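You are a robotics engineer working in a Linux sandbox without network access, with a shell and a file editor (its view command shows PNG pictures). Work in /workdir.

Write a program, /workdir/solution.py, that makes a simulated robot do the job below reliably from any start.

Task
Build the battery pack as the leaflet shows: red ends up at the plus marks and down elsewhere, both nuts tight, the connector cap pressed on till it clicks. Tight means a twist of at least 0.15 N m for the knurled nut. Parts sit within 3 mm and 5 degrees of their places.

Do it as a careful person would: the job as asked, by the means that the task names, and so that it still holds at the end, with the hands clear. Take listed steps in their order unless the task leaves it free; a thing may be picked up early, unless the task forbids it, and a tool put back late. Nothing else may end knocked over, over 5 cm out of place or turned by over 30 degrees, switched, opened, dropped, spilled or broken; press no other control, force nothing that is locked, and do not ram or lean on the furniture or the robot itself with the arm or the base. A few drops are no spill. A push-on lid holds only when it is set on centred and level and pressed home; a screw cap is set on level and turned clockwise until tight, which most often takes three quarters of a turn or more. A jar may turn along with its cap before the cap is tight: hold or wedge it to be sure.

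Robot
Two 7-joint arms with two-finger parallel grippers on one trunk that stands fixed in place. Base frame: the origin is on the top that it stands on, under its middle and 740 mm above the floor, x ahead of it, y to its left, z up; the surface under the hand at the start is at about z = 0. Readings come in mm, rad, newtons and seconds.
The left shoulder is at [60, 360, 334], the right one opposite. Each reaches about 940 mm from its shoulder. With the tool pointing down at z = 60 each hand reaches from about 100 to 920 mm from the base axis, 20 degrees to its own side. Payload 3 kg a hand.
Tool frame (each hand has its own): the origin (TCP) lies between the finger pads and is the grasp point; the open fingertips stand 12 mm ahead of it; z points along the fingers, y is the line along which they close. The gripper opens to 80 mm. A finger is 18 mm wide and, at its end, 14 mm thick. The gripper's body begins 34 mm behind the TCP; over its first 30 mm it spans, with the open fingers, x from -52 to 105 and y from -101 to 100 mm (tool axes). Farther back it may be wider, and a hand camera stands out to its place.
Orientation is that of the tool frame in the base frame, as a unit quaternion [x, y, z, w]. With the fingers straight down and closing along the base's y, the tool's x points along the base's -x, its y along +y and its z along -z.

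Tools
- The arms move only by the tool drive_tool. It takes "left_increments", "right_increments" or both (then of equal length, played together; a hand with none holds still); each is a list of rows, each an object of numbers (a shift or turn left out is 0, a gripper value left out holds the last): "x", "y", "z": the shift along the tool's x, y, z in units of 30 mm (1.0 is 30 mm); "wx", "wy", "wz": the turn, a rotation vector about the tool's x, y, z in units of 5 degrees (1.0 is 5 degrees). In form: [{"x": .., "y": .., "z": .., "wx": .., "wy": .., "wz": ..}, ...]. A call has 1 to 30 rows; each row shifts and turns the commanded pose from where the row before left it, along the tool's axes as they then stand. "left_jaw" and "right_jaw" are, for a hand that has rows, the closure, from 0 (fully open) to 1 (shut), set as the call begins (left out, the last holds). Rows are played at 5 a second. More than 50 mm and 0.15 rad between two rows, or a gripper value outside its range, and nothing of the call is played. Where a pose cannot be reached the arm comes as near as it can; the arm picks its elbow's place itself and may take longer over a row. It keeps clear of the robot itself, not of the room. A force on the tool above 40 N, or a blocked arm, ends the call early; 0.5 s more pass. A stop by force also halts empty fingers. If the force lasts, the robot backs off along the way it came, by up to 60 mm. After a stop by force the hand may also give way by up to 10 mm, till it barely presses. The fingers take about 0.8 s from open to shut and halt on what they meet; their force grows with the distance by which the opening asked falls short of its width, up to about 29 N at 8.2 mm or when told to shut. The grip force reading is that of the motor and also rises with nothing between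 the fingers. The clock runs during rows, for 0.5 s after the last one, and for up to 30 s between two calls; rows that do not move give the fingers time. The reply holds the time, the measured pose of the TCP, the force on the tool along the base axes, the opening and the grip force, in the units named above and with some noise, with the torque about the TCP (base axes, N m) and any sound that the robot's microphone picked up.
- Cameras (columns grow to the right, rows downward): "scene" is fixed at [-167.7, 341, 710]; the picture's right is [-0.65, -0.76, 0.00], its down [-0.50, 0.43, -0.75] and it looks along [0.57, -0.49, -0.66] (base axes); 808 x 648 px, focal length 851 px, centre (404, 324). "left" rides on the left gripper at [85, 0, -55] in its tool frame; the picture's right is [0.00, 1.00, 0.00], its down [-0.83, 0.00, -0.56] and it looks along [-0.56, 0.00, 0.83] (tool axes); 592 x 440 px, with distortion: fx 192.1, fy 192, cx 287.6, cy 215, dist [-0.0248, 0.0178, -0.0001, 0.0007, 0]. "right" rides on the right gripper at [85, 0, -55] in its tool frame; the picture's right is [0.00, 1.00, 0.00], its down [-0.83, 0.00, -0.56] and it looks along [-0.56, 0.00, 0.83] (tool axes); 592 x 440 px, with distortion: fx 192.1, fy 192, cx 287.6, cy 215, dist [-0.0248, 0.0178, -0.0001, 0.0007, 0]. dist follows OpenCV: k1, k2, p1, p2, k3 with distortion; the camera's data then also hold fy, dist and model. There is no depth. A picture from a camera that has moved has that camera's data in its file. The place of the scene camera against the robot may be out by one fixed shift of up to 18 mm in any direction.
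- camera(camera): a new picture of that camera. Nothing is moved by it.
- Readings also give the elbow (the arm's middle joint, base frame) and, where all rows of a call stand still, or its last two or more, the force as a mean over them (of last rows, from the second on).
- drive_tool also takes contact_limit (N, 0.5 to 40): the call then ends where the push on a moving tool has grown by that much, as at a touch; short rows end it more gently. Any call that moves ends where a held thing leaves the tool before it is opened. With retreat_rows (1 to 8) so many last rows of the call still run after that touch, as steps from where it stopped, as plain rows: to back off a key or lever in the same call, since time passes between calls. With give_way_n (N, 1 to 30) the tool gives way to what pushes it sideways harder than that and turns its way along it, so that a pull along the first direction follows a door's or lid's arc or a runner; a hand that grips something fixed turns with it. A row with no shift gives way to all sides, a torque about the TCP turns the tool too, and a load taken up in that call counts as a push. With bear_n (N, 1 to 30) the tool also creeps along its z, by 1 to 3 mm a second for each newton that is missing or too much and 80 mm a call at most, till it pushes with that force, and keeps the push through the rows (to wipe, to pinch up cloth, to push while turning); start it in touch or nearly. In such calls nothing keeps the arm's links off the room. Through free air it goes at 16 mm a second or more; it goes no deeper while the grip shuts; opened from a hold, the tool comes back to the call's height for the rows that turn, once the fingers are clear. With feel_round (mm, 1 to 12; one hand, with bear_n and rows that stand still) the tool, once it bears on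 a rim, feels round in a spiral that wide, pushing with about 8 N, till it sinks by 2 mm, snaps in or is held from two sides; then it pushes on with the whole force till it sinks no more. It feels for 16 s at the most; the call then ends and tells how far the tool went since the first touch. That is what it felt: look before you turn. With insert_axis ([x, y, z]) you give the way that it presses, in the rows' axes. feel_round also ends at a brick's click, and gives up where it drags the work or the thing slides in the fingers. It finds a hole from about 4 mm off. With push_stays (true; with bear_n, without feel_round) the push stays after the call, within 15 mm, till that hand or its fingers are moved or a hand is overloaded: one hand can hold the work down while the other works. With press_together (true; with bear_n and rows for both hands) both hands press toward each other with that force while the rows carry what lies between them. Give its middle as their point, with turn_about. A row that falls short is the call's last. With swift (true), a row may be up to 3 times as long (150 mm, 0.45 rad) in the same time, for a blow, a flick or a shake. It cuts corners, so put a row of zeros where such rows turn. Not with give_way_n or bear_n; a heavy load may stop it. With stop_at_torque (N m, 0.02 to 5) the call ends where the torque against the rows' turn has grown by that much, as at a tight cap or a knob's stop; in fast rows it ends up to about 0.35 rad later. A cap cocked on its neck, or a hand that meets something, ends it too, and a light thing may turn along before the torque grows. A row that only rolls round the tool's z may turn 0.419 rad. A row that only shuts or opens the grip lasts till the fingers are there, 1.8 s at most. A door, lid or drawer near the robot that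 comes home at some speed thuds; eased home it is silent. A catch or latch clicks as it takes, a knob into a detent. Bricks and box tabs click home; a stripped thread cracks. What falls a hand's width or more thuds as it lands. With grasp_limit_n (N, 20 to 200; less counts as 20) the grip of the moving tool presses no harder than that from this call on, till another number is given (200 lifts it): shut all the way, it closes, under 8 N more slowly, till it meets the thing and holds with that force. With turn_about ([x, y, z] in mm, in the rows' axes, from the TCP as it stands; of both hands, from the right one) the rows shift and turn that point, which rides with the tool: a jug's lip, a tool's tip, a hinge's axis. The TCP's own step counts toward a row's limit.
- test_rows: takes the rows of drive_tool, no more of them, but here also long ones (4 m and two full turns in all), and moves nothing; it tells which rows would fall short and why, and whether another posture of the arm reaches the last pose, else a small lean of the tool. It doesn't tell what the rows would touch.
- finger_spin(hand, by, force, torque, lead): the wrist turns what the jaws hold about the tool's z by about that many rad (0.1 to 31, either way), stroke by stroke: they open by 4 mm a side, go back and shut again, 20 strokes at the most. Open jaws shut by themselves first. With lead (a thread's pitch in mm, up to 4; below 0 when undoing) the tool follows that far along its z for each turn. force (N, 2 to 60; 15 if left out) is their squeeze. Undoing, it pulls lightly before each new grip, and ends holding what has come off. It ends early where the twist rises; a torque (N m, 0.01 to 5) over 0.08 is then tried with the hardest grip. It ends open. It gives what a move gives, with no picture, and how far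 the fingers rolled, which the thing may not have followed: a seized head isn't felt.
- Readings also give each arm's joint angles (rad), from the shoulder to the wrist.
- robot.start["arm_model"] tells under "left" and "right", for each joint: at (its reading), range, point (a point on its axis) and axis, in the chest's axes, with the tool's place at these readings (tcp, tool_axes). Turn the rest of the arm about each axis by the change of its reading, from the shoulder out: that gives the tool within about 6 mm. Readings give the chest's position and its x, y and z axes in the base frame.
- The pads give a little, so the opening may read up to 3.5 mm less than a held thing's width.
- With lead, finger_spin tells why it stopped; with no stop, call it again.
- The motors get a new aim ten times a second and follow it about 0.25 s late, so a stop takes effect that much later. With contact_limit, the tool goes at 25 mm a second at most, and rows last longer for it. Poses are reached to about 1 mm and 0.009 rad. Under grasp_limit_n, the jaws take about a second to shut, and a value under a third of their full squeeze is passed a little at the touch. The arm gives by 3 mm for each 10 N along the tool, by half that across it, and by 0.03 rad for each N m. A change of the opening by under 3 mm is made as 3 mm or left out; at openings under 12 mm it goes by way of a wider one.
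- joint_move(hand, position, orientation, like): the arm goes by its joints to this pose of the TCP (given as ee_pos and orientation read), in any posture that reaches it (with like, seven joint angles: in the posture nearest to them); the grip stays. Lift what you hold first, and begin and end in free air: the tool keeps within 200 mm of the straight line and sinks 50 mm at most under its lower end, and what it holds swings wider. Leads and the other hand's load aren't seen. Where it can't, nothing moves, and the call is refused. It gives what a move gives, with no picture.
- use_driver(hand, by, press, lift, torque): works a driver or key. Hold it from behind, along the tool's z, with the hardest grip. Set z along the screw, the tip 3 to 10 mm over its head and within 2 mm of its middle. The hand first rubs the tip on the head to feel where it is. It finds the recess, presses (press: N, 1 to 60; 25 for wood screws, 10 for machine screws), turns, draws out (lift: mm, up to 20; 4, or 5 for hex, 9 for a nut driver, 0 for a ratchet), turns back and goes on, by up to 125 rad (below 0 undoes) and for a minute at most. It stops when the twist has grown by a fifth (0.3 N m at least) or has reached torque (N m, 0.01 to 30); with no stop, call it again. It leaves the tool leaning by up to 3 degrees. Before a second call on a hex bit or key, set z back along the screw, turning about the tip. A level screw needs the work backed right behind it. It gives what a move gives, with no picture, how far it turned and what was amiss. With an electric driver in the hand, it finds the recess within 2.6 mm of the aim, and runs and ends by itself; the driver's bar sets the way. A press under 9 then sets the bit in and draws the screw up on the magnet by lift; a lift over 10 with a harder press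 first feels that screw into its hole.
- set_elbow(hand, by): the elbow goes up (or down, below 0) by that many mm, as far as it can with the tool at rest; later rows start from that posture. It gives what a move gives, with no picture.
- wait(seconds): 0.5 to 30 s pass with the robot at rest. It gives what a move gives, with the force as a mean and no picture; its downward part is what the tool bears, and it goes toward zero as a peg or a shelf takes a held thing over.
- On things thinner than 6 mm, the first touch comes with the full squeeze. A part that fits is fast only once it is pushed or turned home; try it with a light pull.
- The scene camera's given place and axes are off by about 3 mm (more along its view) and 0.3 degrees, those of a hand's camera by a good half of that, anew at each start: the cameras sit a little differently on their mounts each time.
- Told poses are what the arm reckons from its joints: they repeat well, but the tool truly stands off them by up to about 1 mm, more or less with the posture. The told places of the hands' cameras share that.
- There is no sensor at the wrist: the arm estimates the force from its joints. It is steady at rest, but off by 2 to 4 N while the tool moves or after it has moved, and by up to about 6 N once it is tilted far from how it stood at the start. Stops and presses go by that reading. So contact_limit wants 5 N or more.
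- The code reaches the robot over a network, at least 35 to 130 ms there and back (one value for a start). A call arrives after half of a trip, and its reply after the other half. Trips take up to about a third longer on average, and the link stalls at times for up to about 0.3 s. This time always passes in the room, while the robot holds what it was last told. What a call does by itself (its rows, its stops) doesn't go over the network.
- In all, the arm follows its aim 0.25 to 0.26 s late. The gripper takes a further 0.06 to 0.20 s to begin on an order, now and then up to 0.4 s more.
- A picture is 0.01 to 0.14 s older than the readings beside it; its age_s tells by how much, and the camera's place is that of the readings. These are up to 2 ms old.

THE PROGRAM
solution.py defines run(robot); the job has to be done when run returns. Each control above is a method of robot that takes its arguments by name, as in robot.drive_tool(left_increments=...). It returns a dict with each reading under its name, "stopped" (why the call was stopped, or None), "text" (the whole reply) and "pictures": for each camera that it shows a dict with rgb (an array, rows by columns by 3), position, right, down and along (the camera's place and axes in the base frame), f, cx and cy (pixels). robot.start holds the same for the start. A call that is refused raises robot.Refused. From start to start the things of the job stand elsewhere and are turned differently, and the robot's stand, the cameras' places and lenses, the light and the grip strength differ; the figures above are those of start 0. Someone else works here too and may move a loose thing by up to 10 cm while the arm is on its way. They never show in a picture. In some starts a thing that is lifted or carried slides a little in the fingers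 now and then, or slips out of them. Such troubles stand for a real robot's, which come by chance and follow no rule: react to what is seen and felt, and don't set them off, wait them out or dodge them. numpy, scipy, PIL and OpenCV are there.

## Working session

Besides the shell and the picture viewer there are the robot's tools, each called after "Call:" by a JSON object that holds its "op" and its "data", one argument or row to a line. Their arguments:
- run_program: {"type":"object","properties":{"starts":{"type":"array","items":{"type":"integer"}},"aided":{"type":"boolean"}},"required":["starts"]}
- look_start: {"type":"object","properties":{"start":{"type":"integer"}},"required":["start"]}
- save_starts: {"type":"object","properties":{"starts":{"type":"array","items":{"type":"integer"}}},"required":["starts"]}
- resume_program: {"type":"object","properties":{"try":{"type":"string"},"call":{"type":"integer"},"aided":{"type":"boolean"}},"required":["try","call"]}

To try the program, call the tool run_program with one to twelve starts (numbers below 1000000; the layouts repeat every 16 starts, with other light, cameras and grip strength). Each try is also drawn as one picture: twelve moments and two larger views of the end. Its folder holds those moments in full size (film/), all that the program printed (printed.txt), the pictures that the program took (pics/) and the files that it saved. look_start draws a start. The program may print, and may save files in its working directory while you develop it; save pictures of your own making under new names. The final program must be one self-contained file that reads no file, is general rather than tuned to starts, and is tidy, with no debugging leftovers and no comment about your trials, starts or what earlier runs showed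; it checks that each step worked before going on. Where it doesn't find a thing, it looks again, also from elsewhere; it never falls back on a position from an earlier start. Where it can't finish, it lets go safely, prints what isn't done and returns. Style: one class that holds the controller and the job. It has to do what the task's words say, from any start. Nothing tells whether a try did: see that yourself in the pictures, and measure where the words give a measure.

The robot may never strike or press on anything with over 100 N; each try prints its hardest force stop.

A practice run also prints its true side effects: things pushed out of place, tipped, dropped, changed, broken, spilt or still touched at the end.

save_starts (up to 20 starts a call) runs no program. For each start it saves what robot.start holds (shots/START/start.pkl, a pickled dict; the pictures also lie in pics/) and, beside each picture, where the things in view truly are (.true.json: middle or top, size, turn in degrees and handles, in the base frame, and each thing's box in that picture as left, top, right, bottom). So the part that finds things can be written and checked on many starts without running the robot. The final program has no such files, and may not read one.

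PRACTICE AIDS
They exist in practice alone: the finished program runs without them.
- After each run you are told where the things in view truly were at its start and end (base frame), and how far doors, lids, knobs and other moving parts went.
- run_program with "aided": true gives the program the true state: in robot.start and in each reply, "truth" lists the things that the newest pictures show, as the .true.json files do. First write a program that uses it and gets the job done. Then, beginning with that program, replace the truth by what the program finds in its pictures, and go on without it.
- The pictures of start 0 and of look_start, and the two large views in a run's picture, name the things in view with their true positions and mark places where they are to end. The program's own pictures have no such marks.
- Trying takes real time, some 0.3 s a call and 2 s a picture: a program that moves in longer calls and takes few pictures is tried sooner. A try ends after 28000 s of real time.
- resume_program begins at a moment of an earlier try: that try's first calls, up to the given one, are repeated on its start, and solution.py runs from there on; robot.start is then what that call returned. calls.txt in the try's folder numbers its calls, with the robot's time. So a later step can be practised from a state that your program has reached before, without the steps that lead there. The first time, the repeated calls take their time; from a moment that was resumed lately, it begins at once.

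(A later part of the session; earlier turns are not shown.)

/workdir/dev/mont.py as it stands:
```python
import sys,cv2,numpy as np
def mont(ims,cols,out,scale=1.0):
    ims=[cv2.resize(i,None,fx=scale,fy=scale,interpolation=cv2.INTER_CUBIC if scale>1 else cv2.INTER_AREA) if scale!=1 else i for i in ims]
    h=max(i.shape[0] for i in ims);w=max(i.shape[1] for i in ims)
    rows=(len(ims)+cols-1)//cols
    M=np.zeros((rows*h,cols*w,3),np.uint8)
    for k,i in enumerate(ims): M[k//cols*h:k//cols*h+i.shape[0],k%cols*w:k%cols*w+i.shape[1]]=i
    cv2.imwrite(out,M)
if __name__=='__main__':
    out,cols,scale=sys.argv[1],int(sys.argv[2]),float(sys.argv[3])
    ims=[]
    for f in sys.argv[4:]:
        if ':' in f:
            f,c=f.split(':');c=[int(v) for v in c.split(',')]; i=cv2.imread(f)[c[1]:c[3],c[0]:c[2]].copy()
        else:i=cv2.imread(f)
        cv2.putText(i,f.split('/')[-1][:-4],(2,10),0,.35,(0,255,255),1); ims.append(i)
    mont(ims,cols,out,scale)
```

```bash
cd /workdir; cat src/a_geometry.py src/b_vision.py
```

```text
"""Builds the battery pack of the leaflet from loose parts, by the two hand cameras and by touch.

Lengths are in mm and forces in N. A pose is a 4 x 4 matrix in the robot's base frame.
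"""
from itertools import product
from types import SimpleNamespace

import cv2
import numpy as np
from scipy import ndimage
from scipy.spatial.transform import Rotation

MAT, WOOD, GREY, GREEN, RED, ORANGE, YELLOW, HIDDEN = range(8)
UP = np.array([0., 0., 1.])
DOWN = np.diag([-1., 1., -1.])
MAT_TOP = 14.
BASE_TOP = 40.5


# ---------------------------------------------------------------- poses

def turn(axes, degrees):
    """Rotation about the named axes, each as the ones before have left it."""
    return Rotation.from_euler(axes.upper(), degrees, degrees=True).as_matrix()


def pose(position=(0, 0, 0), axes=np.eye(3)):
    matrix = np.eye(4)
    matrix[:3, :3], matrix[:3, 3] = axes, position
    return matrix


def shifted(matrix, by):
    return pose(by) @ matrix


def nudged(matrix, twist):
    """The pose shifted by twist[:3] and turned about its own origin by the rotation vector twist[3:]."""
    return pose(matrix[:3, 3] + twist[:3], Rotation.from_rotvec(twist[3:]).as_matrix() @ matrix[:3, :3])


def carry(matrix, points):
    return np.asarray(points, float) @ matrix[:3, :3].T + matrix[:3, 3]


def unit(vectors):
    return vectors / np.maximum(np.linalg.norm(vectors, axis=-1, keepdims=True), 1e-9)


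def lattice(*ranges):
    return np.array(list(product(*ranges)), float)


def swing(start, end):
    """The smallest rotation that takes one direction into another."""
    return Rotation.align_vectors([end], [start])[0].as_matrix()


# ---------------------------------------------------------------- shapes

def circle(centre, radius):
    """Points and tangents along a level circle."""
    angle = np.linspace(0, 2 * np.pi, int(np.clip(2.5 * radius, 10, 24)), endpoint=False)
    outward = np.c_[np.cos(angle), np.sin(angle), 0 * angle]
    return np.c_[centre + radius * outward, np.cross(UP, outward)]


def line(start, end):
    """Points and tangents along a straight edge, short of its corners."""
    along = np.subtract(end, start)
    count = int(np.clip(np.linalg.norm(along) / 3, 2, 14))
    share = np.linspace(.18, .82, count)[:, None]
    return np.c_[start + share * along, np.tile(unit(along), (count, 1))]


def oblong(centre, half_x, half_y):
    corners = centre + np.array([[-1, -1, 0], [1, -1, 0], [1, 1, 0], [-1, 1, 0]]) * [half_x, half_y, 0]
    return np.vstack([line(corners[i - 1], corners[i]) for i in range(4)])


def prism(middle, low, high, normals, reach, rim, colour):
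    """An upright convex solid: its bounding planes, its corners and points on its skin."""
    middle = np.array([*middle, 0.])
    planes = np.vstack([np.c_[normals, reach + normals @ middle], [0, 0, 1, high], [0, 0, -1, -low]])
    corners = np.vstack([middle + rim + z * UP for z in (low, high)])
    skin = [middle + .6 * rim + z * UP for z in (low, high)]
    skin += [middle + normals * reach[:, None] + (low + share * (high - low)) * UP for share in (.3, .7)]
    return SimpleNamespace(middle=middle, low=low, high=high, planes=planes, corners=corners,
                           skin=np.vstack(skin), colour=colour, radius=None)


def block(middle, half_x, half_y, low, high, colour):
    normals = np.array([[1., 0, 0], [-1, 0, 0], [0, 1, 0], [0, -1, 0]])
    solid = prism(middle, low, high, normals, np.array([half_x, half_x, half_y, half_y]),
                  lattice((-half_x, half_x), (-half_y, half_y), (0,)), colour)
    solid.edges = np.vstack([oblong(solid.middle + z * UP, half_x, half_y) for z in (low, high)]
                            + [line(solid.corners[i], solid.corners[i + 4]) for i in range(4)])
    return solid


def drum(middle, radius, low, high, colour):
    angle = np.radians(np.arange(0, 360, 22.5))
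    normals = np.c_[np.cos(angle), np.sin(angle), 0 * angle]
    solid = prism(middle, low, high, normals, np.full(len(angle), radius), radius * normals, colour)
    solid.radius = radius
    solid.edges = np.vstack([circle(solid.middle + z * UP, radius) for z in (low, high)])
    return solid


def shape(solids, marks=()):
    """A part's model: convex solids, and marks such as the rims of holes."""
    return SimpleNamespace(solids=solids, edges=np.vstack([s.edges for s in solids] + list(marks)),
                           corners=np.vstack([s.corners for s in solids]))


WELLS = lattice((-34.5, -11.5, 11.5, 34.5), (-11.5, 11.5))
RODS = lattice((-60, 60), (0,))
POCKETS = lattice((-23, 23), (0,))
PLUG = np.array([88., 0.])

SHAPES = {
    'cell': shape([drum((0, 0), 9, -32.5, 22.5, GREEN), drum((0, 0), 9, 22.5, 32.5, RED)]),
    'sleeve': shape([drum((0, 0), 6.5, -14.5, 14.5, RED)]),
    'nut': shape([drum((0, 0), 9.8, -3, 7, GREY), drum((0, 0), 7.5, -7, -3, GREY)],
                 [circle(z * UP, 3) for z in (-7, 7)]),
    'cap': shape([block((0, 0), 7, 10.5, -7.5, 7.5, YELLOW)]),
    'bridge': shape([block((0, 0), 21, 21, -7.5, -3.5, ORANGE), block((0, 0), 6.5, 6.5, -3.5, 7.5, ORANGE)]),
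    'collar': shape([block((0, 0), 70, 26, -10, -2, GREY), block((0, 0), 47, 23.5, -2, 9, GREY)]
                    + [drum(rod, 8, -2, 10, GREY) for rod in RODS],
                    [circle((*rod, 10), 2.8) for rod in RODS] + [oblong((*p, 9), 22, 22) for p in POCKETS]),
    'cover': shape([block((0, 0), 70, 26, -3, 3, GREY)],
                   [circle((*rod, 3), 2.8) for rod in RODS] + [oblong((*p, 3), 9, 9) for p in POCKETS]),
    'base': shape([block((0, 0), 70, 26, -26, 0, GREY), block(PLUG, 4, 8, -10, -2.5, YELLOW),
                   block((85, 0), 15, 14, -26, -16, GREY)] + [drum(rod, 2.5, 0, 63.5, GREY) for rod in RODS],
                  [circle((*well, 0), 9.45) for well in WELLS]),
    'mat': shape([block((0, 0), 278, 128, -MAT_TOP, 0, MAT)]),
    'leaflet': shape([block((0, 154), 210, 149, -2, 0, GREY)]),
}


def crossing(planes, start, direction):
    """Where the rays start + t * direction enter and leave a convex solid."""
    rate = direction @ planes[:, :3].T
    rate = np.where(np.abs(rate) < 1e-9, 1e-9, rate)
    t = (planes[:, 3] - start @ planes[:, :3].T) / rate
    return np.where(rate < 0, t, -np.inf).max(-1), np.where(rate > 0, t, np.inf).min(-1)


def in_sight(eye, points, things):
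    """Which of the points none of the things hides from the eye."""
    free = np.ones(len(points), bool)
    for thing in things:
        back = np.linalg.inv(thing.pose)
        start = carry(back, eye)
        rays = carry(back, points) - start
        for solid in SHAPES[thing.kind].solids:
            enter, leave = crossing(solid.planes - [0, 0, 0, .3], start, rays)
            free &= (enter > leave) | (enter > 1) | (leave < 0)
    return free


def thing_at(kind, matrix):
    return SimpleNamespace(kind=kind, pose=matrix)


# ---------------------------------------------------------------- the hand

def finger_points(width, side):
    rows = []
    for z in (12, 6, 0, -6, -14, -22, -30):
        half, inner, outer = (np.interp(z, (-22, -6), ends) for ends in ((10.5, 9), (6, 0), (26, 14)))
        rows.append(lattice(np.linspace(-half, half, 4), side * (width / 2 + np.linspace(inner, outer, 3)), (z,)))
    return np.vstack(rows)


HAND_POINTS = np.vstack(
    [lattice((-20, -7, 7, 20), np.linspace(-100, 100, 17), (-34,)),
     lattice((-22, 22), np.linspace(-100, 100, 17), (-50, -70, -90)),
     lattice((-52, -41, -30), (-16, -5, 5, 16), (-38, -52, -65, -78))]
    + [lattice((x,), (-12, 0, 12), (z,)) for x, z in
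       ((97, -45), (103, -54), (108, -63), (97, -72), (86, -80), (85, -53), (73, -62), (58, -71), (43, -80))]
    + [circle(z * UP, radius)[:, :3] for z, radius in ((-70, 35), (-107, 44), (-130, 48), (-155, 55), (-190, 55))])


# ---------------------------------------------------------------- pictures

# Typical colours, as the logarithms of red and of blue over green.
HUES = np.array([(MAT, -.17, .07), (WOOD, .21, -.31), (WOOD, .28, -.42), (GREY, .04, -.05), (GREY, .07, -.12),
                 (GREEN, -.27, -.32), (RED, .48, -.06), (RED, 1., -.2), (RED, 1.3, -.5), (ORANGE, .5, -.42),
                 (ORANGE, .75, -.75), (YELLOW, .18, -.66), (YELLOW, .28, -1.), (GREEN, -.4, -.6)])


def colours_of(image):
    """The colour class of each pixel, with the white balance taken from the mat and the table."""
    smooth = np.log(cv2.GaussianBlur(image, (0, 0), .8) + 4)
    chroma = smooth[..., [0, 2]] - smooth[..., 1:2]

    def nearest(values):
        return (values @ HUES[:, 1:].T - (HUES[:, 1:] ** 2).sum(1) / 2).argmax(-1)

    sample = chroma[:260:6, ::6].reshape(-1, 2)
    cast = np.zeros(2)
    for _ in range(4):
        index = nearest(sample - cast)
        floor = index < 3
        if floor.sum() > 200:
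            cast = np.median(sample[floor] - HUES[np.minimum(index[floor], 1), 1:], axis=0)
    return HUES[nearest(chroma - cast), 0].astype(np.uint8)


def project(view, points):
    local = (points - view.pose[:3, 3]) @ view.pose[:3, :3]
    depth = np.maximum(local[..., 2], 1e-3)
    x, y = np.clip(local[..., 0] / depth, -4, 4), np.clip(local[..., 1] / depth, -4, 4)
    k1, k2, p1, p2, k3 = view.dist
    r = x * x + y * y
    gain = 1 + r * (k1 + r * (k2 + r * k3))
    bent = np.stack([x * gain + 2 * p1 * x * y + p2 * (r + 2 * x * x),
                     y * gain + p1 * (r + 2 * y * y) + 2 * p2 * x * y], -1)
    return bent * view.focal + view.centre


def look_up(image, pixels, outside):
    column, row = np.rint(pixels).astype(int).T
    inside = (column >= 2) & (column < image.shape[1] - 2) & (row >= 2) & (row < image.shape[0] - 2)
    return np.where(inside, image[row * inside, column * inside], outside)


def paint(view, image, points, value, margin):
    """Fills the outline that the points have in the view."""
    outline = cv2.convexHull(np.rint(project(view, points)).astype(np.int32))
    cv2.fillConvexPoly(image, outline, value)
    cv2.polylines(image, [outline], True, value, margin)


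def make_view(picture, hand, mount, tool, width):
    """A picture with its camera's corrected pose, and its colours with the hand itself blanked out."""
    image = picture['rgb'].astype(np.float32)
    axes = np.c_[picture['right'], picture['down'], picture['along']]
    told = pose(picture['position'], Rotation.from_matrix(axes).as_matrix())
    view = SimpleNamespace(hand=hand, pose=told @ mount, image=cv2.GaussianBlur(image, (0, 0), .5),
                           colours=colours_of(image), dist=picture['dist'],
                           focal=np.array([picture['f'], picture['fy']]),
                           centre=np.array([picture['cx'], picture['cy']]) - .5)
    for side in (-1, 1):
        finger = finger_points(width, side)
        for piece in (finger[finger[:, 2] >= -6], finger[finger[:, 2] <= -6]):
            paint(view, view.colours, carry(tool, piece), HIDDEN, 5)
    view.colours[int(project(view, carry(tool, (20, 0, -34)))[1]) - 6:] = HIDDEN
    return view


# ---------------------------------------------------------------- fitting models to edges

def visible_edges(view, thing, others):
    """Points and tangents of the thing's edges and outlines that the view can see."""
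    eye = view.pose[:3, 3]
    model = SHAPES[thing.kind]
    edges = [model.edges]
    for solid in model.solids:
        if solid.radius:
            to_eye = (carry(np.linalg.inv(thing.pose), eye) - solid.middle) * [1, 1, 0]
            cosine = min(1, solid.radius / max(np.linalg.norm(to_eye), 1e-6))
            for side in (-1, 1):
                foot = solid.middle + solid.radius * turn('z', side * np.degrees(np.arccos(cosine))) @ unit(to_eye)
                edges.append(line(foot + solid.low * UP, foot + solid.high * UP))
    edges = np.vstack(edges)
    points, tangents = carry(thing.pose, edges[:, :3]), edges[:, 3:] @ thing.pose[:3, :3].T
    seen = look_up(view.colours, project(view, points), HIDDEN) != HIDDEN
    seen[seen] = in_sight(eye, points[seen], [thing, *others])
    return points[seen], tangents[seen]


def match_edges(view, points, tangents, reach):
    """Looks across each edge for the picture's own.

    Gives how many pixels away it lies, how plain it is, and how that distance answers a shift of the point.
    """
    pixels = project(view, points)
    slopes = (project(view, points[:, None] + .1 * np.eye(3)) - pixels[:, None]) / .1
    along = unit(np.einsum('ni,nij->nj', tangents, slopes))
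    across = along[:, ::-1] * [1, -1]
    steps = np.arange(-reach - 1, reach + 1.01, .25)
    profile = 0
    for aside in (-1, 0, 1):
        grid = ((pixels + aside * along)[:, None] + steps[:, None] * across[:, None]).astype(np.float32)
        profile = profile + cv2.remap(view.image, grid, None, cv2.INTER_CUBIC) / 3
    change = np.linalg.norm(profile[:, 4:] - profile[:, :-4], axis=2)
    change /= np.linalg.norm(profile, axis=2).mean(1, keepdims=True) + 60
    before, here, after, steps = change[:, :-2], change[:, 1:-1], change[:, 2:], steps[3:-3]
    peaks = here * ((here > before) & (here >= after))
    best = np.arange(len(points)), np.argmax(peaks * np.exp(-.5 * (steps / reach) ** 2), 1)
    bend = np.minimum(before[best] - 2 * here[best] + after[best], -1e-9)
    offset = steps[best[1]] + np.clip((before[best] - after[best]) / bend / 8, -.25, .25)
    return offset, np.clip(peaks[best] / .1, 0, 1), np.einsum('nij,nj->ni', slopes, across)


def edge_equations(view, thing, others, reach):
    """Points on the thing's edges with their weighted pull toward the picture's edges."""
    points, tangents = visible_edges(view, thing, others)
    if not len(points):
        return points, points, np.zeros(0)
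    offset, plain, slope = match_edges(view, points, tangents, reach)
    weight = plain * np.clip(1 - (offset / reach) ** 2, 0, 1) / np.sqrt(1 + (2.5 * offset / reach) ** 2) / .5
    return points, slope * weight[:, None], offset * weight


def twist_rows(points, slopes, frame):
    """How the equations answer a shift along and a turn about the axes of a frame."""
    return np.c_[slopes @ frame[:3, :3], np.cross(points - frame[:3, 3], slopes) @ frame[:3, :3]]


def spread(shift, degrees):
    return np.r_[shift, np.radians(degrees)]


RESTING = spread((5, 5, .1), (.1, .1, 15))
TUMBLED = spread((5, 5, 5), (15, 15, 15))


def fit(thing, views, freedom, others=(), axes=np.eye(3), reaches=(4, 3, 2, 2, 1.5, 1.5)):
    """The thing moved to where its edges match the views, within its freedom along and about the axes."""
    thing = thing_at(thing.kind, thing.pose)
    moved = np.zeros(6)
    for reach in reaches:
        normal, pull = np.diag(freedom ** -2.), -moved / freedom ** 2
        for view in views:
            points, slopes, offsets = edge_equations(view, thing, others, reach)
            rows = twist_rows(points, slopes, pose(thing.pose[:3, 3], axes))
            normal, pull = normal + rows.T @ rows, pull + rows.T @ offsets
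        step = np.linalg.solve(normal, pull)
        moved += step
        thing.pose = nudged(thing.pose, np.r_[axes @ step[:3], axes @ step[3:]])
    thing.edges, thing.colour = agreement(thing, views, others)
    return thing


def agreement(thing, views, others):
    """The shares of the thing's visible edges that are found in the views, and of its skin that has its colour."""
    edges, skin = [np.zeros(3)], [np.zeros(1)]
    for view in views:
        points, tangents = visible_edges(view, thing, others)
        if len(points):
            offset, plain, _ = match_edges(view, points, tangents, 1.5)
            edges.append(plain * np.exp(-(offset / .9) ** 2))
        for solid in SHAPES[thing.kind].solids:
            points = carry(thing.pose, solid.skin)
            found = look_up(view.colours, project(view, points), HIDDEN)
            seen = (found != HIDDEN) & in_sight(view.pose[:3, 3], points, [thing, *others])
            skin.append(found[seen] == solid.colour)
    return np.hstack(edges).mean(), np.hstack(skin).mean()


def calibrate(base, views, mounts):
    """Refines the base's pose and the mounts of both cameras together, and the views with them."""
    freedom = np.r_[spread((9, 9, .5), (.1, .1, 5)), np.tile(spread((1.5, 1.5, 2.5), (.25, .25, .25)), 2)]
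    slots = {'left': slice(6, 12), 'right': slice(12, 18)}
    moved = np.zeros(18)
    for reach in (7, 7, 6, 6, 5, 5, 4, 4, 3, 3, 2, 2, 1.5, 1.5):
        normal, pull = np.diag(freedom ** -2.), -moved / freedom ** 2
        for view in views:
            points, slopes, offsets = edge_equations(view, base, (), reach)
            rows = np.zeros((len(points), 18))
            rows[:, :6] = twist_rows(points, slopes, pose(base.pose[:3, 3]))
            rows[:, slots[view.hand]] = -twist_rows(points, slopes, view.pose)
            normal, pull = normal + rows.T @ rows / 9, pull + rows.T @ offsets / 9
        step = np.linalg.solve(normal, pull)
        moved += step
        base.pose = nudged(base.pose, step[:6])
        for hand, slot in slots.items():
            change = nudged(pose(), step[slot])
            mounts[hand] = mounts[hand] @ change
            for view in views:
                if view.hand == hand:
                    view.pose = view.pose @ change
```

```bash
cd /workdir; cat src/c_finding.py dev/lib.py dev/t3.py dev/kin.py
```

```text
# ---------------------------------------------------------------- finding things

AREA = np.array([(40., -640.), (720., 560.)])
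VOXEL = 3.
KINDS = {'cell': (GREEN, 8, 35), 'bridge': (ORANGE, 2, 32), 'sleeve': (RED, 2, 18), 'cap': (YELLOW, 1, 16),
         'collar': (GREY, 1, 75), 'cover': (GREY, 1, 75), 'nut': (GREY, 2, 14)}  # colour, number, radius
STANCES = {'cell': ((0, 0, 1), (0, 0, -1), (1, 0, 0)), 'sleeve': ((0, 0, 1), (1, 0, 0)),
           'nut': ((0, 0, 1), (0, 0, -1), (1, 0, 0)), 'cap': ((0, 0, 1), (0, 1, 0), (1, 0, 0), (0, 0, -1)),
           'bridge': ((0, 0, 1),), 'collar': ((0, 0, 1),), 'cover': ((0, 0, 1),)}  # own axes that can point up
ROUND = ('cell', 'sleeve', 'nut')


def ground(step):
    """Points of the table's plane over the working area, as rows (x) by columns (y)."""
    x, y = np.meshgrid(*(np.arange(*ends, step) for ends in AREA.T), indexing='ij')
    return np.stack([x, y, 0 * x], -1)


def share_of(views, height, colours):
    """For each spot of a level plane, the share of the views that see it in one of the colours."""
    spots = ground(2)
    seen = np.array([look_up(v.colours, project(v, spots.reshape(-1, 3) + height * UP), HIDDEN) for v in views])
    share = np.isin(seen, colours).sum(0) / np.maximum((seen != HIDDEN).sum(0), 1)
    return share.reshape(spots.shape[:2]).astype(np.float32)


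def best_oblong(share, half, rim, yaws):
    """Where an oblong is best filled, with its rim (-x, +x, -y, +y) left empty: the score and a level pose."""
    size = int(np.hypot(*half) + max(rim)) // 2
    offsets = 2 * lattice(*[range(-size, size + 1)] * 2, (0,))
    best = (-np.inf, None)
    for yaw in yaws:
        x, y, _ = (offsets @ turn('z', yaw)).T
        inner = (np.abs(x) <= half[0]) & (np.abs(y) <= half[1])
        outer = ((x > -half[0] - rim[0]) & (x < half[0] + rim[1])
                 & (y > -half[1] - rim[2]) & (y < half[1] + rim[3]) & ~inner)
        kernel = (inner / inner.sum() - outer / outer.sum()).reshape(2 * size + 1, -1).astype(np.float32)
        _, score, _, (column, row) = cv2.minMaxLoc(cv2.filter2D(share, -1, kernel, borderType=cv2.BORDER_CONSTANT))
        if score > best[0]:
            best = (score, pose((*(AREA[0] + (2 * row, 2 * column)), 0), turn('z', yaw)))
    return best


def find_base(views):
    """The pack's base, which stands in the middle of the mat with its connector toward one end."""
    share = share_of(views, MAT_TOP, [MAT])
    yaws = range(0, 180, 6)
    for around in (np.arange(-4, 4.1, .5), ()):
        score, middle = best_oblong(share, (275, 125), (12,) * 4, yaws)
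        yaws = np.degrees(np.arctan2(middle[1, 0], middle[0, 0])) + np.array(around)
    if score < .4:
        return None
    ends = [thing_at('base', shifted(middle, BASE_TOP * UP) @ pose(axes=turn('z', yaw))) for yaw in (0, 180)]
    return max(ends, key=lambda base: sum(
        (look_up(v.colours, project(v, carry(base.pose, SHAPES['base'].solids[1].skin)), HIDDEN) == YELLOW).sum()
        for v in views))


def find_leaflet(views, base):
    """The leaflet, by its lower edge beyond the mat."""
    share = share_of(views, 4, [GREY, GREEN, RED, ORANGE, YELLOW])
    share[ground(2)[..., 0] < base.pose[0, 3] + 120] = 0
    score, strip = best_oblong(share, (210, 8), (14, 14, 12, 0), np.arange(-102, -77, 1.5))
    if score < .4:
        return None
    return fit(thing_at('leaflet', strip @ pose((0, -11, 0), turn('x', 60))), views, RESTING)


def mat_under(base):
    return thing_at('mat', shifted(base.pose, (MAT_TOP - base.pose[2, 3]) * UP))


def inside(thing, points, margin):
    local = carry(np.linalg.inv(thing.pose), points)
    return np.any([(local @ s.planes[:, :3].T - s.planes[:, 3]).max(-1) < margin
                   for s in SHAPES[thing.kind].solids], axis=0)


def floor_at(mat, points, margin=0):
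    """The height of the mat or the table under the points."""
    return MAT_TOP * inside(mat, np.asarray(points) * [1, 1, 0] + UP * MAT_TOP / 2, margin)


def carve(views, mat, known, doubt):
    """Voxels that few views see through to the floor, with the number of views that give each colour.

    What the views show of the known things speaks neither for nor against a voxel.
    """
    spots = ground(VOXEL).reshape(-1, 3)
    spots[:, 2] = floor_at(mat, spots)
    points = (spots + (np.arange(3, 90, VOXEL)[:, None, None] * UP)).reshape(-1, 3).astype(np.float32)
    votes = np.zeros((len(points), 8), np.uint8)
    for view in views:
        colours = view.colours.copy()
        covered = np.zeros_like(colours)
        for thing in known:
            for solid in SHAPES[thing.kind].solids:
                corners = carry(thing.pose, solid.corners)
                paint(view, covered, (corners[:, None] + corners).reshape(-1, 3) / 2, 1 + (thing.kind == 'leaflet'), 5)
        colours[((covered == 1) & (colours > WOOD)) | ((covered == 2) & (colours == GREY))] = HIDDEN
        votes[np.arange(len(points)), look_up(colours, project(view, points), HIDDEN)] += 1
        keep = votes[:, MAT] + votes[:, WOOD] <= doubt
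        points, votes = points[keep], votes[keep]
    support = votes[:, GREY:HIDDEN].sum(1)
    keep = support >= np.maximum(2, 3 * (votes[:, MAT] + votes[:, WOOD]))
    return points[keep].astype(float), votes[keep]


def standing(kind, up, yaw, spot):
    """The pose of a part that rests on the spot with one of its own axes up."""
    axes = turn('z', yaw) @ swing(up, UP)
    return pose(spot - UP * (SHAPES[kind].corners @ axes[2]).min(), axes)


def score(thing):
    return thing.edges * (.3 + .7 * thing.colour)


def identify(kind, cloud, views, mat, others):
    """The pose of a part that best explains a cloud of voxels: a resting one unless a tumbled one is much better."""
    middle = cloud.mean(0)
    axes = np.linalg.svd(cloud - middle, full_matrices=False)[2]
    heading = np.degrees(np.arctan2(axes[0, 1], axes[0, 0]))
    resting, tumbled = [], []
    for level in {float(floor_at(mat, middle, margin)) for margin in (-6, 6)}:
        for up in STANCES[kind][:2 if kind == 'cap' else 3]:
            if kind in ROUND:
                yaws = (0,) if up[2] else np.arange(0, 360, 45) if kind == 'nut' else (heading, heading + 180)
            else:
                yaws = np.arange(0, 90 if kind == 'bridge' else 180, 30)
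            resting += [standing(kind, up, yaw, middle * [1, 1, 0] + level * UP) for yaw in yaws]
    if kind == 'cell':
        ends = [sign * axes[0] for sign in (-1, 1)]
        tumbled = [pose(middle + 5 * end, swing(UP, end)) for end in ends]
        resting = [shifted(p, 5 * p[:3, 2] * [1, 1, 0]) for p in resting]
    elif kind == 'bridge':
        normal = axes[2] * np.sign(axes[2, 2])
        tumbled = [pose(middle + 2 * normal, swing(UP, normal) @ turn('z', yaw)) for yaw in (0, 30, 60)]
    else:
        tumbled = [pose(middle, p[:3, :3]) for p in resting]
    found = []
    for poses, freedom, merit in ((resting, RESTING, 1), (tumbled, TUMBLED, .85)):
        rough = [fit(thing_at(kind, p), views[:5], freedom, others, reaches=(4, 3, 2)) for p in poses]
        for guess in sorted(rough, key=score)[-2:]:
            part = fit(guess, views, freedom, others, reaches=(3, 2, 2, 1.5))
            part.resting = freedom is RESTING
            found.append((merit * score(part), part))
    return max(found, key=lambda pair: pair[0])[1]


def best_views(views, point, count):
    """The nearest views that show the point."""
    showing = [v for v in views if look_up(v.colours, project(v, point), HIDDEN) != HIDDEN]
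    return sorted(showing, key=lambda v: np.linalg.norm(v.pose[:3, 3] - point))[:count]


def nearby(things, point, radius):
    return [t for t in things if np.linalg.norm(carry(t.pose, SHAPES[t.kind].corners) - point, axis=1).min() < radius]


def find_plates(kinds, cloud, views, mat, others):
    """The collar and the cover, among the grey oblongs of their size."""
    share = np.zeros(ground(2).shape[:2], np.float32)
    share[tuple(((cloud[:, :2] - AREA[0]) / 2).astype(int).T)] = 1
    share = cv2.morphologyEx(share, cv2.MORPH_CLOSE, np.ones((3, 3)))
    found = []
    for _ in range(len(kinds) + 2):
        fill, spot = best_oblong(share, (70, 26), (10,) * 4, range(0, 180, 4))
        if fill < .25:
            break
        share[inside(thing_at('cover', spot), ground(2), 5)] = 0
        seen = best_views(views, spot[:3, 3] + 25 * UP, 8)
        for kind, raised in product(kinds, (0, 8)):
            start = shifted(standing(kind, UP, 0, np.zeros(3)), (floor_at(mat, spot[:3, 3]) + raised) * UP)
            part = fit(thing_at(kind, spot @ start), seen, spread((5, 5, 3), (3, 3, 5)), others,
                       reaches=(6, 5, 4, 3, 2, 2, 1.5))
            part.resting = part.pose[2, 2] > np.cos(np.radians(3))
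            found.append(part)
    parts = []
    for part in sorted(found, key=score, reverse=True):
        if score(part) > .3 and all(p.kind != part.kind and not inside(p, part.pose[:3, 3], 10) for p in parts):
            parts.append(part)
    return parts


def find_parts(views, mat, fixed, wanted):
    """The loose parts, at most as many of each kind as are wanted."""
    points, votes = carve(views, mat, [t for t in fixed if t.kind == 'leaflet'], 2)
    colour = GREY + (votes[:, GREY:HIDDEN] * [1, 1.5, 1.5, 1.5, 1.5]).argmax(1)
    free = np.ones(len(points), bool)
    for thing in fixed:
        if thing.kind == 'leaflet':
            local = carry(np.linalg.inv(thing.pose), points)
            free &= (np.abs(local[:, 0]) > 250) | (local[:, 2] > 4)
        else:
            free &= ~inside(thing, points, 3)
    parts = []
    for kind, (own_colour, _, radius) in KINDS.items():
        if kind == 'collar':
            found = find_plates([k for k in ('collar', 'cover') if wanted[k]], points[free & (colour == GREY)],
                                views, mat, fixed)
        elif kind == 'cover' or not wanted[kind]:
            continue
        else:
            found = []
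            for cloud in clusters(points[free & (colour == own_colour)], kind)[:wanted[kind] + 4]:
                middle = cloud.mean(0)
                found.append(identify(kind, cloud, best_views(views, middle, 9), mat,
                                      nearby(fixed + parts, middle, 70)))
            found = sorted((p for p in found if score(p) > .25), key=score, reverse=True)
            found = [p for i, p in enumerate(found)
                     if not any(inside(q, p.pose[:3, 3], 2) for q in found[:i])][:wanted[kind]]
        for part in found:
            free &= ~inside(part, points, 6)
        parts += found
    return parts


def clusters(points, kind):
    """Clouds of voxels of about a part's size, the most fitting first."""
    if not len(points):
        return []
    solids = SHAPES[kind].solids
    volume = sum(np.prod(np.ptp(s.corners, axis=0)) for s in solids) / VOXEL ** 3
    index = np.rint((points - points.min(0)) / VOXEL).astype(int)
    grid = np.zeros(index.max(0) + 1, bool)
    grid[tuple(index.T)] = True
    thick = ndimage.uniform_filter(grid.astype(np.float32), 3, mode='constant') > .45
    labels = ndimage.label(thick)[0][tuple(index.T)]
    clouds = []
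    for label in np.flatnonzero(np.bincount(labels) > .15 * volume):
        cloud = points[labels == label]
        while label and .15 * volume < len(cloud) < 8 * volume:
            core = cloud[np.argmin(np.linalg.norm(cloud - cloud.mean(0), axis=1))]
            near = np.linalg.norm(cloud - core, axis=1) < 1.25 * KINDS[kind][2]
            clouds.append(cloud[near])
            cloud = cloud[~near]
    return sorted((c for c in clouds if len(c) > .15 * volume), key=lambda c: abs(np.log(len(c) / volume)))


def find_clutter(views, mat, known):
    """Points of whatever else stands about."""
    points, _ = carve(views, mat, known, 0)
    for thing in known:
        points = points[~inside(thing, points, 4)]
    return points
import sys,pickle,glob,time
sys.path.insert(0,'/workdir/dev')
exec(''.join(open(f).read() for f in sorted(glob.glob('/workdir/src/[a-e]_*.py'))))
from mont import mont
np.set_printoptions(precision=2,suppress=True,linewidth=200)
def loadviews(f,mounts=None):
    P=pickle.load(open(f,'rb'));V=[];T={}
    for p in P:
        for t in p.get('truth') or []: T[(t['name'],tuple(t['centre']))]=t
        if p['cam']=='scene':continue
        h=p['cam']
        if isinstance(p['right'],tuple): p['left_pose']=p['left'];p['right_pose']=p['right'];p['right']=np.cross(p['down'],p['along'])
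        v=make_view(p,h,mounts[h] if mounts else pose(),pose(*p[h+'_pose']),p.get(h+'_w',80));v.tag=p['tag'];v.tool=pose(*p[h+'_pose']);V.append(v)
    return V,list(T.values())
PAL=np.array([(200,120,40),(120,170,210),(200,200,200),(0,170,0),(0,0,220),(0,130,255),(0,255,255),(60,0,60)],np.uint8)
def bgr(v): return np.clip(v.image[:,:,::-1],0,255).astype(np.uint8)
def overlay(v,t,size=260,others=(),gain=1.3,pad=14):
    uv=project(v,carry(t.pose,SHAPES[t.kind].corners));c=(uv.max(0)+uv.min(0))/2;s=size/((uv.max(0)-uv.min(0)).max()+pad)
    M=np.array([[s,0,size/2-s*c[0]],[0,s,size/2-s*c[1]]]);im=cv2.warpAffine(bgr(v),M,(size,size),flags=cv2.INTER_CUBIC);im=(255*(im/255.)**(1/gain)).astype(np.uint8)
    P,D=visible_edges(v,t,others)
    if len(P):
        o,pl,_=match_edges(v,P,D,1.5)
        for u,k in zip(project(v,P),pl*np.exp(-(o/.9)**2)): cv2.circle(im,tuple(np.round((M@np.r_[u,1])*16).astype(int).tolist()),16,(0,255,0) if k>.4 else (255,0,255),-1,cv2.LINE_AA,4)
    return im
def tw(M): return np.r_[M[:3,3],np.degrees(Rotation.from_matrix(M[:3,:3]).as_rotvec())]
from lib import *
ims=[];H=[]
for s in map(int,sys.argv[1:]):
    V,T=loadviews('/workdir/runs/009_start%d/xp.pkl'%s);t0=time.time()
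    base=find_base(V[:2]);b0=tw(base.pose);calibrate(base,V,{'left':pose(),'right':pose()});lf=find_leaflet(V,base);mat=mat_under(base);t1=time.time()
    parts=find_parts(V,mat,[base,lf],{k:v[1] for k,v in KINDS.items()});t2=time.time()
    cl=find_clutter(V,mat,[base,lf]+parts)
    print('start',s,b0[[0,1,5]],tw(base.pose)[[0,1,5]],'leaf',lf.pose[:2,3],round(score(lf),2),len(parts),np.round([t1-t0,t2-t1,time.time()-t2],1))
    out=[]
    for p in parts:
        c=[t for t in T if t['name'].endswith(p.kind)];t=min(c,key=lambda t:np.linalg.norm(t['centre']-p.pose[:3,3])) if c else None
        tilt=np.degrees(np.arccos(np.clip(p.pose[2,2],-1,1)));e=np.linalg.norm(t['centre']-p.pose[:3,3]) if t else -1
        bad=not t or e>1.5 or abs(tilt-t['tilt'])>3
        out.append(('%s %.2f/%.2f e%.1f'%(p.kind,p.edges,p.colour,e))+(' !%s t%d/%s'%(p.pose[:3,3].round(),tilt,t and t['tilt']) if bad else '') if bad or score(p)<.55 else '')
    print('   ',' | '.join(o for o in out if o))
    h=np.zeros(ground(2).shape[:2]);np.maximum.at(h,tuple(((cl[:,:2]-AREA[0])/2).astype(int).T),cl[:,2]);h=cv2.dilate(h,np.ones((2,2)));im=cv2.applyColorMap((h*2.4).astype(np.uint8),cv2.COLORMAP_JET);im[h==0]=255
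    for p in parts+[base,lf,mat]: cv2.polylines(im,[cv2.convexHull(((carry(p.pose,SHAPES[p.kind].corners)[:,:2]-AREA[0])/2)[:,::-1].astype(np.int32))],True,(0,0,0))
    H.append(im)
mont(H,3,'/workdir/v/a.png')
import numpy as np
from scipy.spatial.transform import Rotation as Rot
def forward(arm, q):
    n=len(q); R=np.tile(np.eye(3),(n,1,1)); t=np.zeros((n,3)); points=[];axes=[]
    for j in range(7):
        a=R@arm['axis'][j]; p=R@arm['point'][j]+t
        S=Rot.from_rotvec(a*(q[:,j:j+1]-arm['at'][j])).as_matrix()
        R=S@R; t=np.einsum('nij,nj->ni',S,t-p)+p; points.append(p);axes.append(a)
    return R@arm['tcp']+t,R@arm['R'],np.stack(points,1),np.stack(axes,1)
def inverse(arm,P,Q,iters=25):
    lo,hi=arm['range'].T; s=arm['point'][0]; sg=-arm['axis'][0][2]
    w=P-Q[:,:,2]*210-s; az=np.arctan2(w[:,1],w[:,0]); yaw=np.arctan2(-Q[:,0,1],Q[:,1,1])
    q=np.tile(arm['at'],(len(P),1)); q[:,[1,2,3,4,5]]=arm['seed']
    q[:,0]=-sg*az; mid=(lo[6]+hi[6])/2; q[:,6]=(sg*(yaw-az)-mid+np.pi)%(2*np.pi)+mid-np.pi
    for k in range(iters):
        p,R,pts,ax=forward(arm,q)
        e=np.c_[(P-p)/300,Rot.from_matrix(Q@R.transpose(0,2,1)).as_rotvec()]
        J=np.concatenate([np.cross(ax,p[:,None]-pts)/300,ax],2); J[:,2]=0
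        d=(J@np.linalg.solve(J.transpose(0,2,1)@J+1e-3*np.eye(6),e[...,None]))[...,0]
        q=np.clip(q+d/np.maximum(1,np.abs(d).max(1,keepdims=True)/.5),lo,hi)
    return q,np.linalg.norm(e,axis=1)<.003,pts
def mk(st,h):
    m=st['arm_model'][h]; a={k:np.array(m[k],float) for k in('at','range','point','axis','tcp')}
    a['point']+=st['chest position'];a['tcp']+=st['chest position'];a['R']=Rot.from_quat(st[h+'_orientation']).as_matrix()
    a['seed']=[0.2,0,2.2,0,.8]
    return a
```

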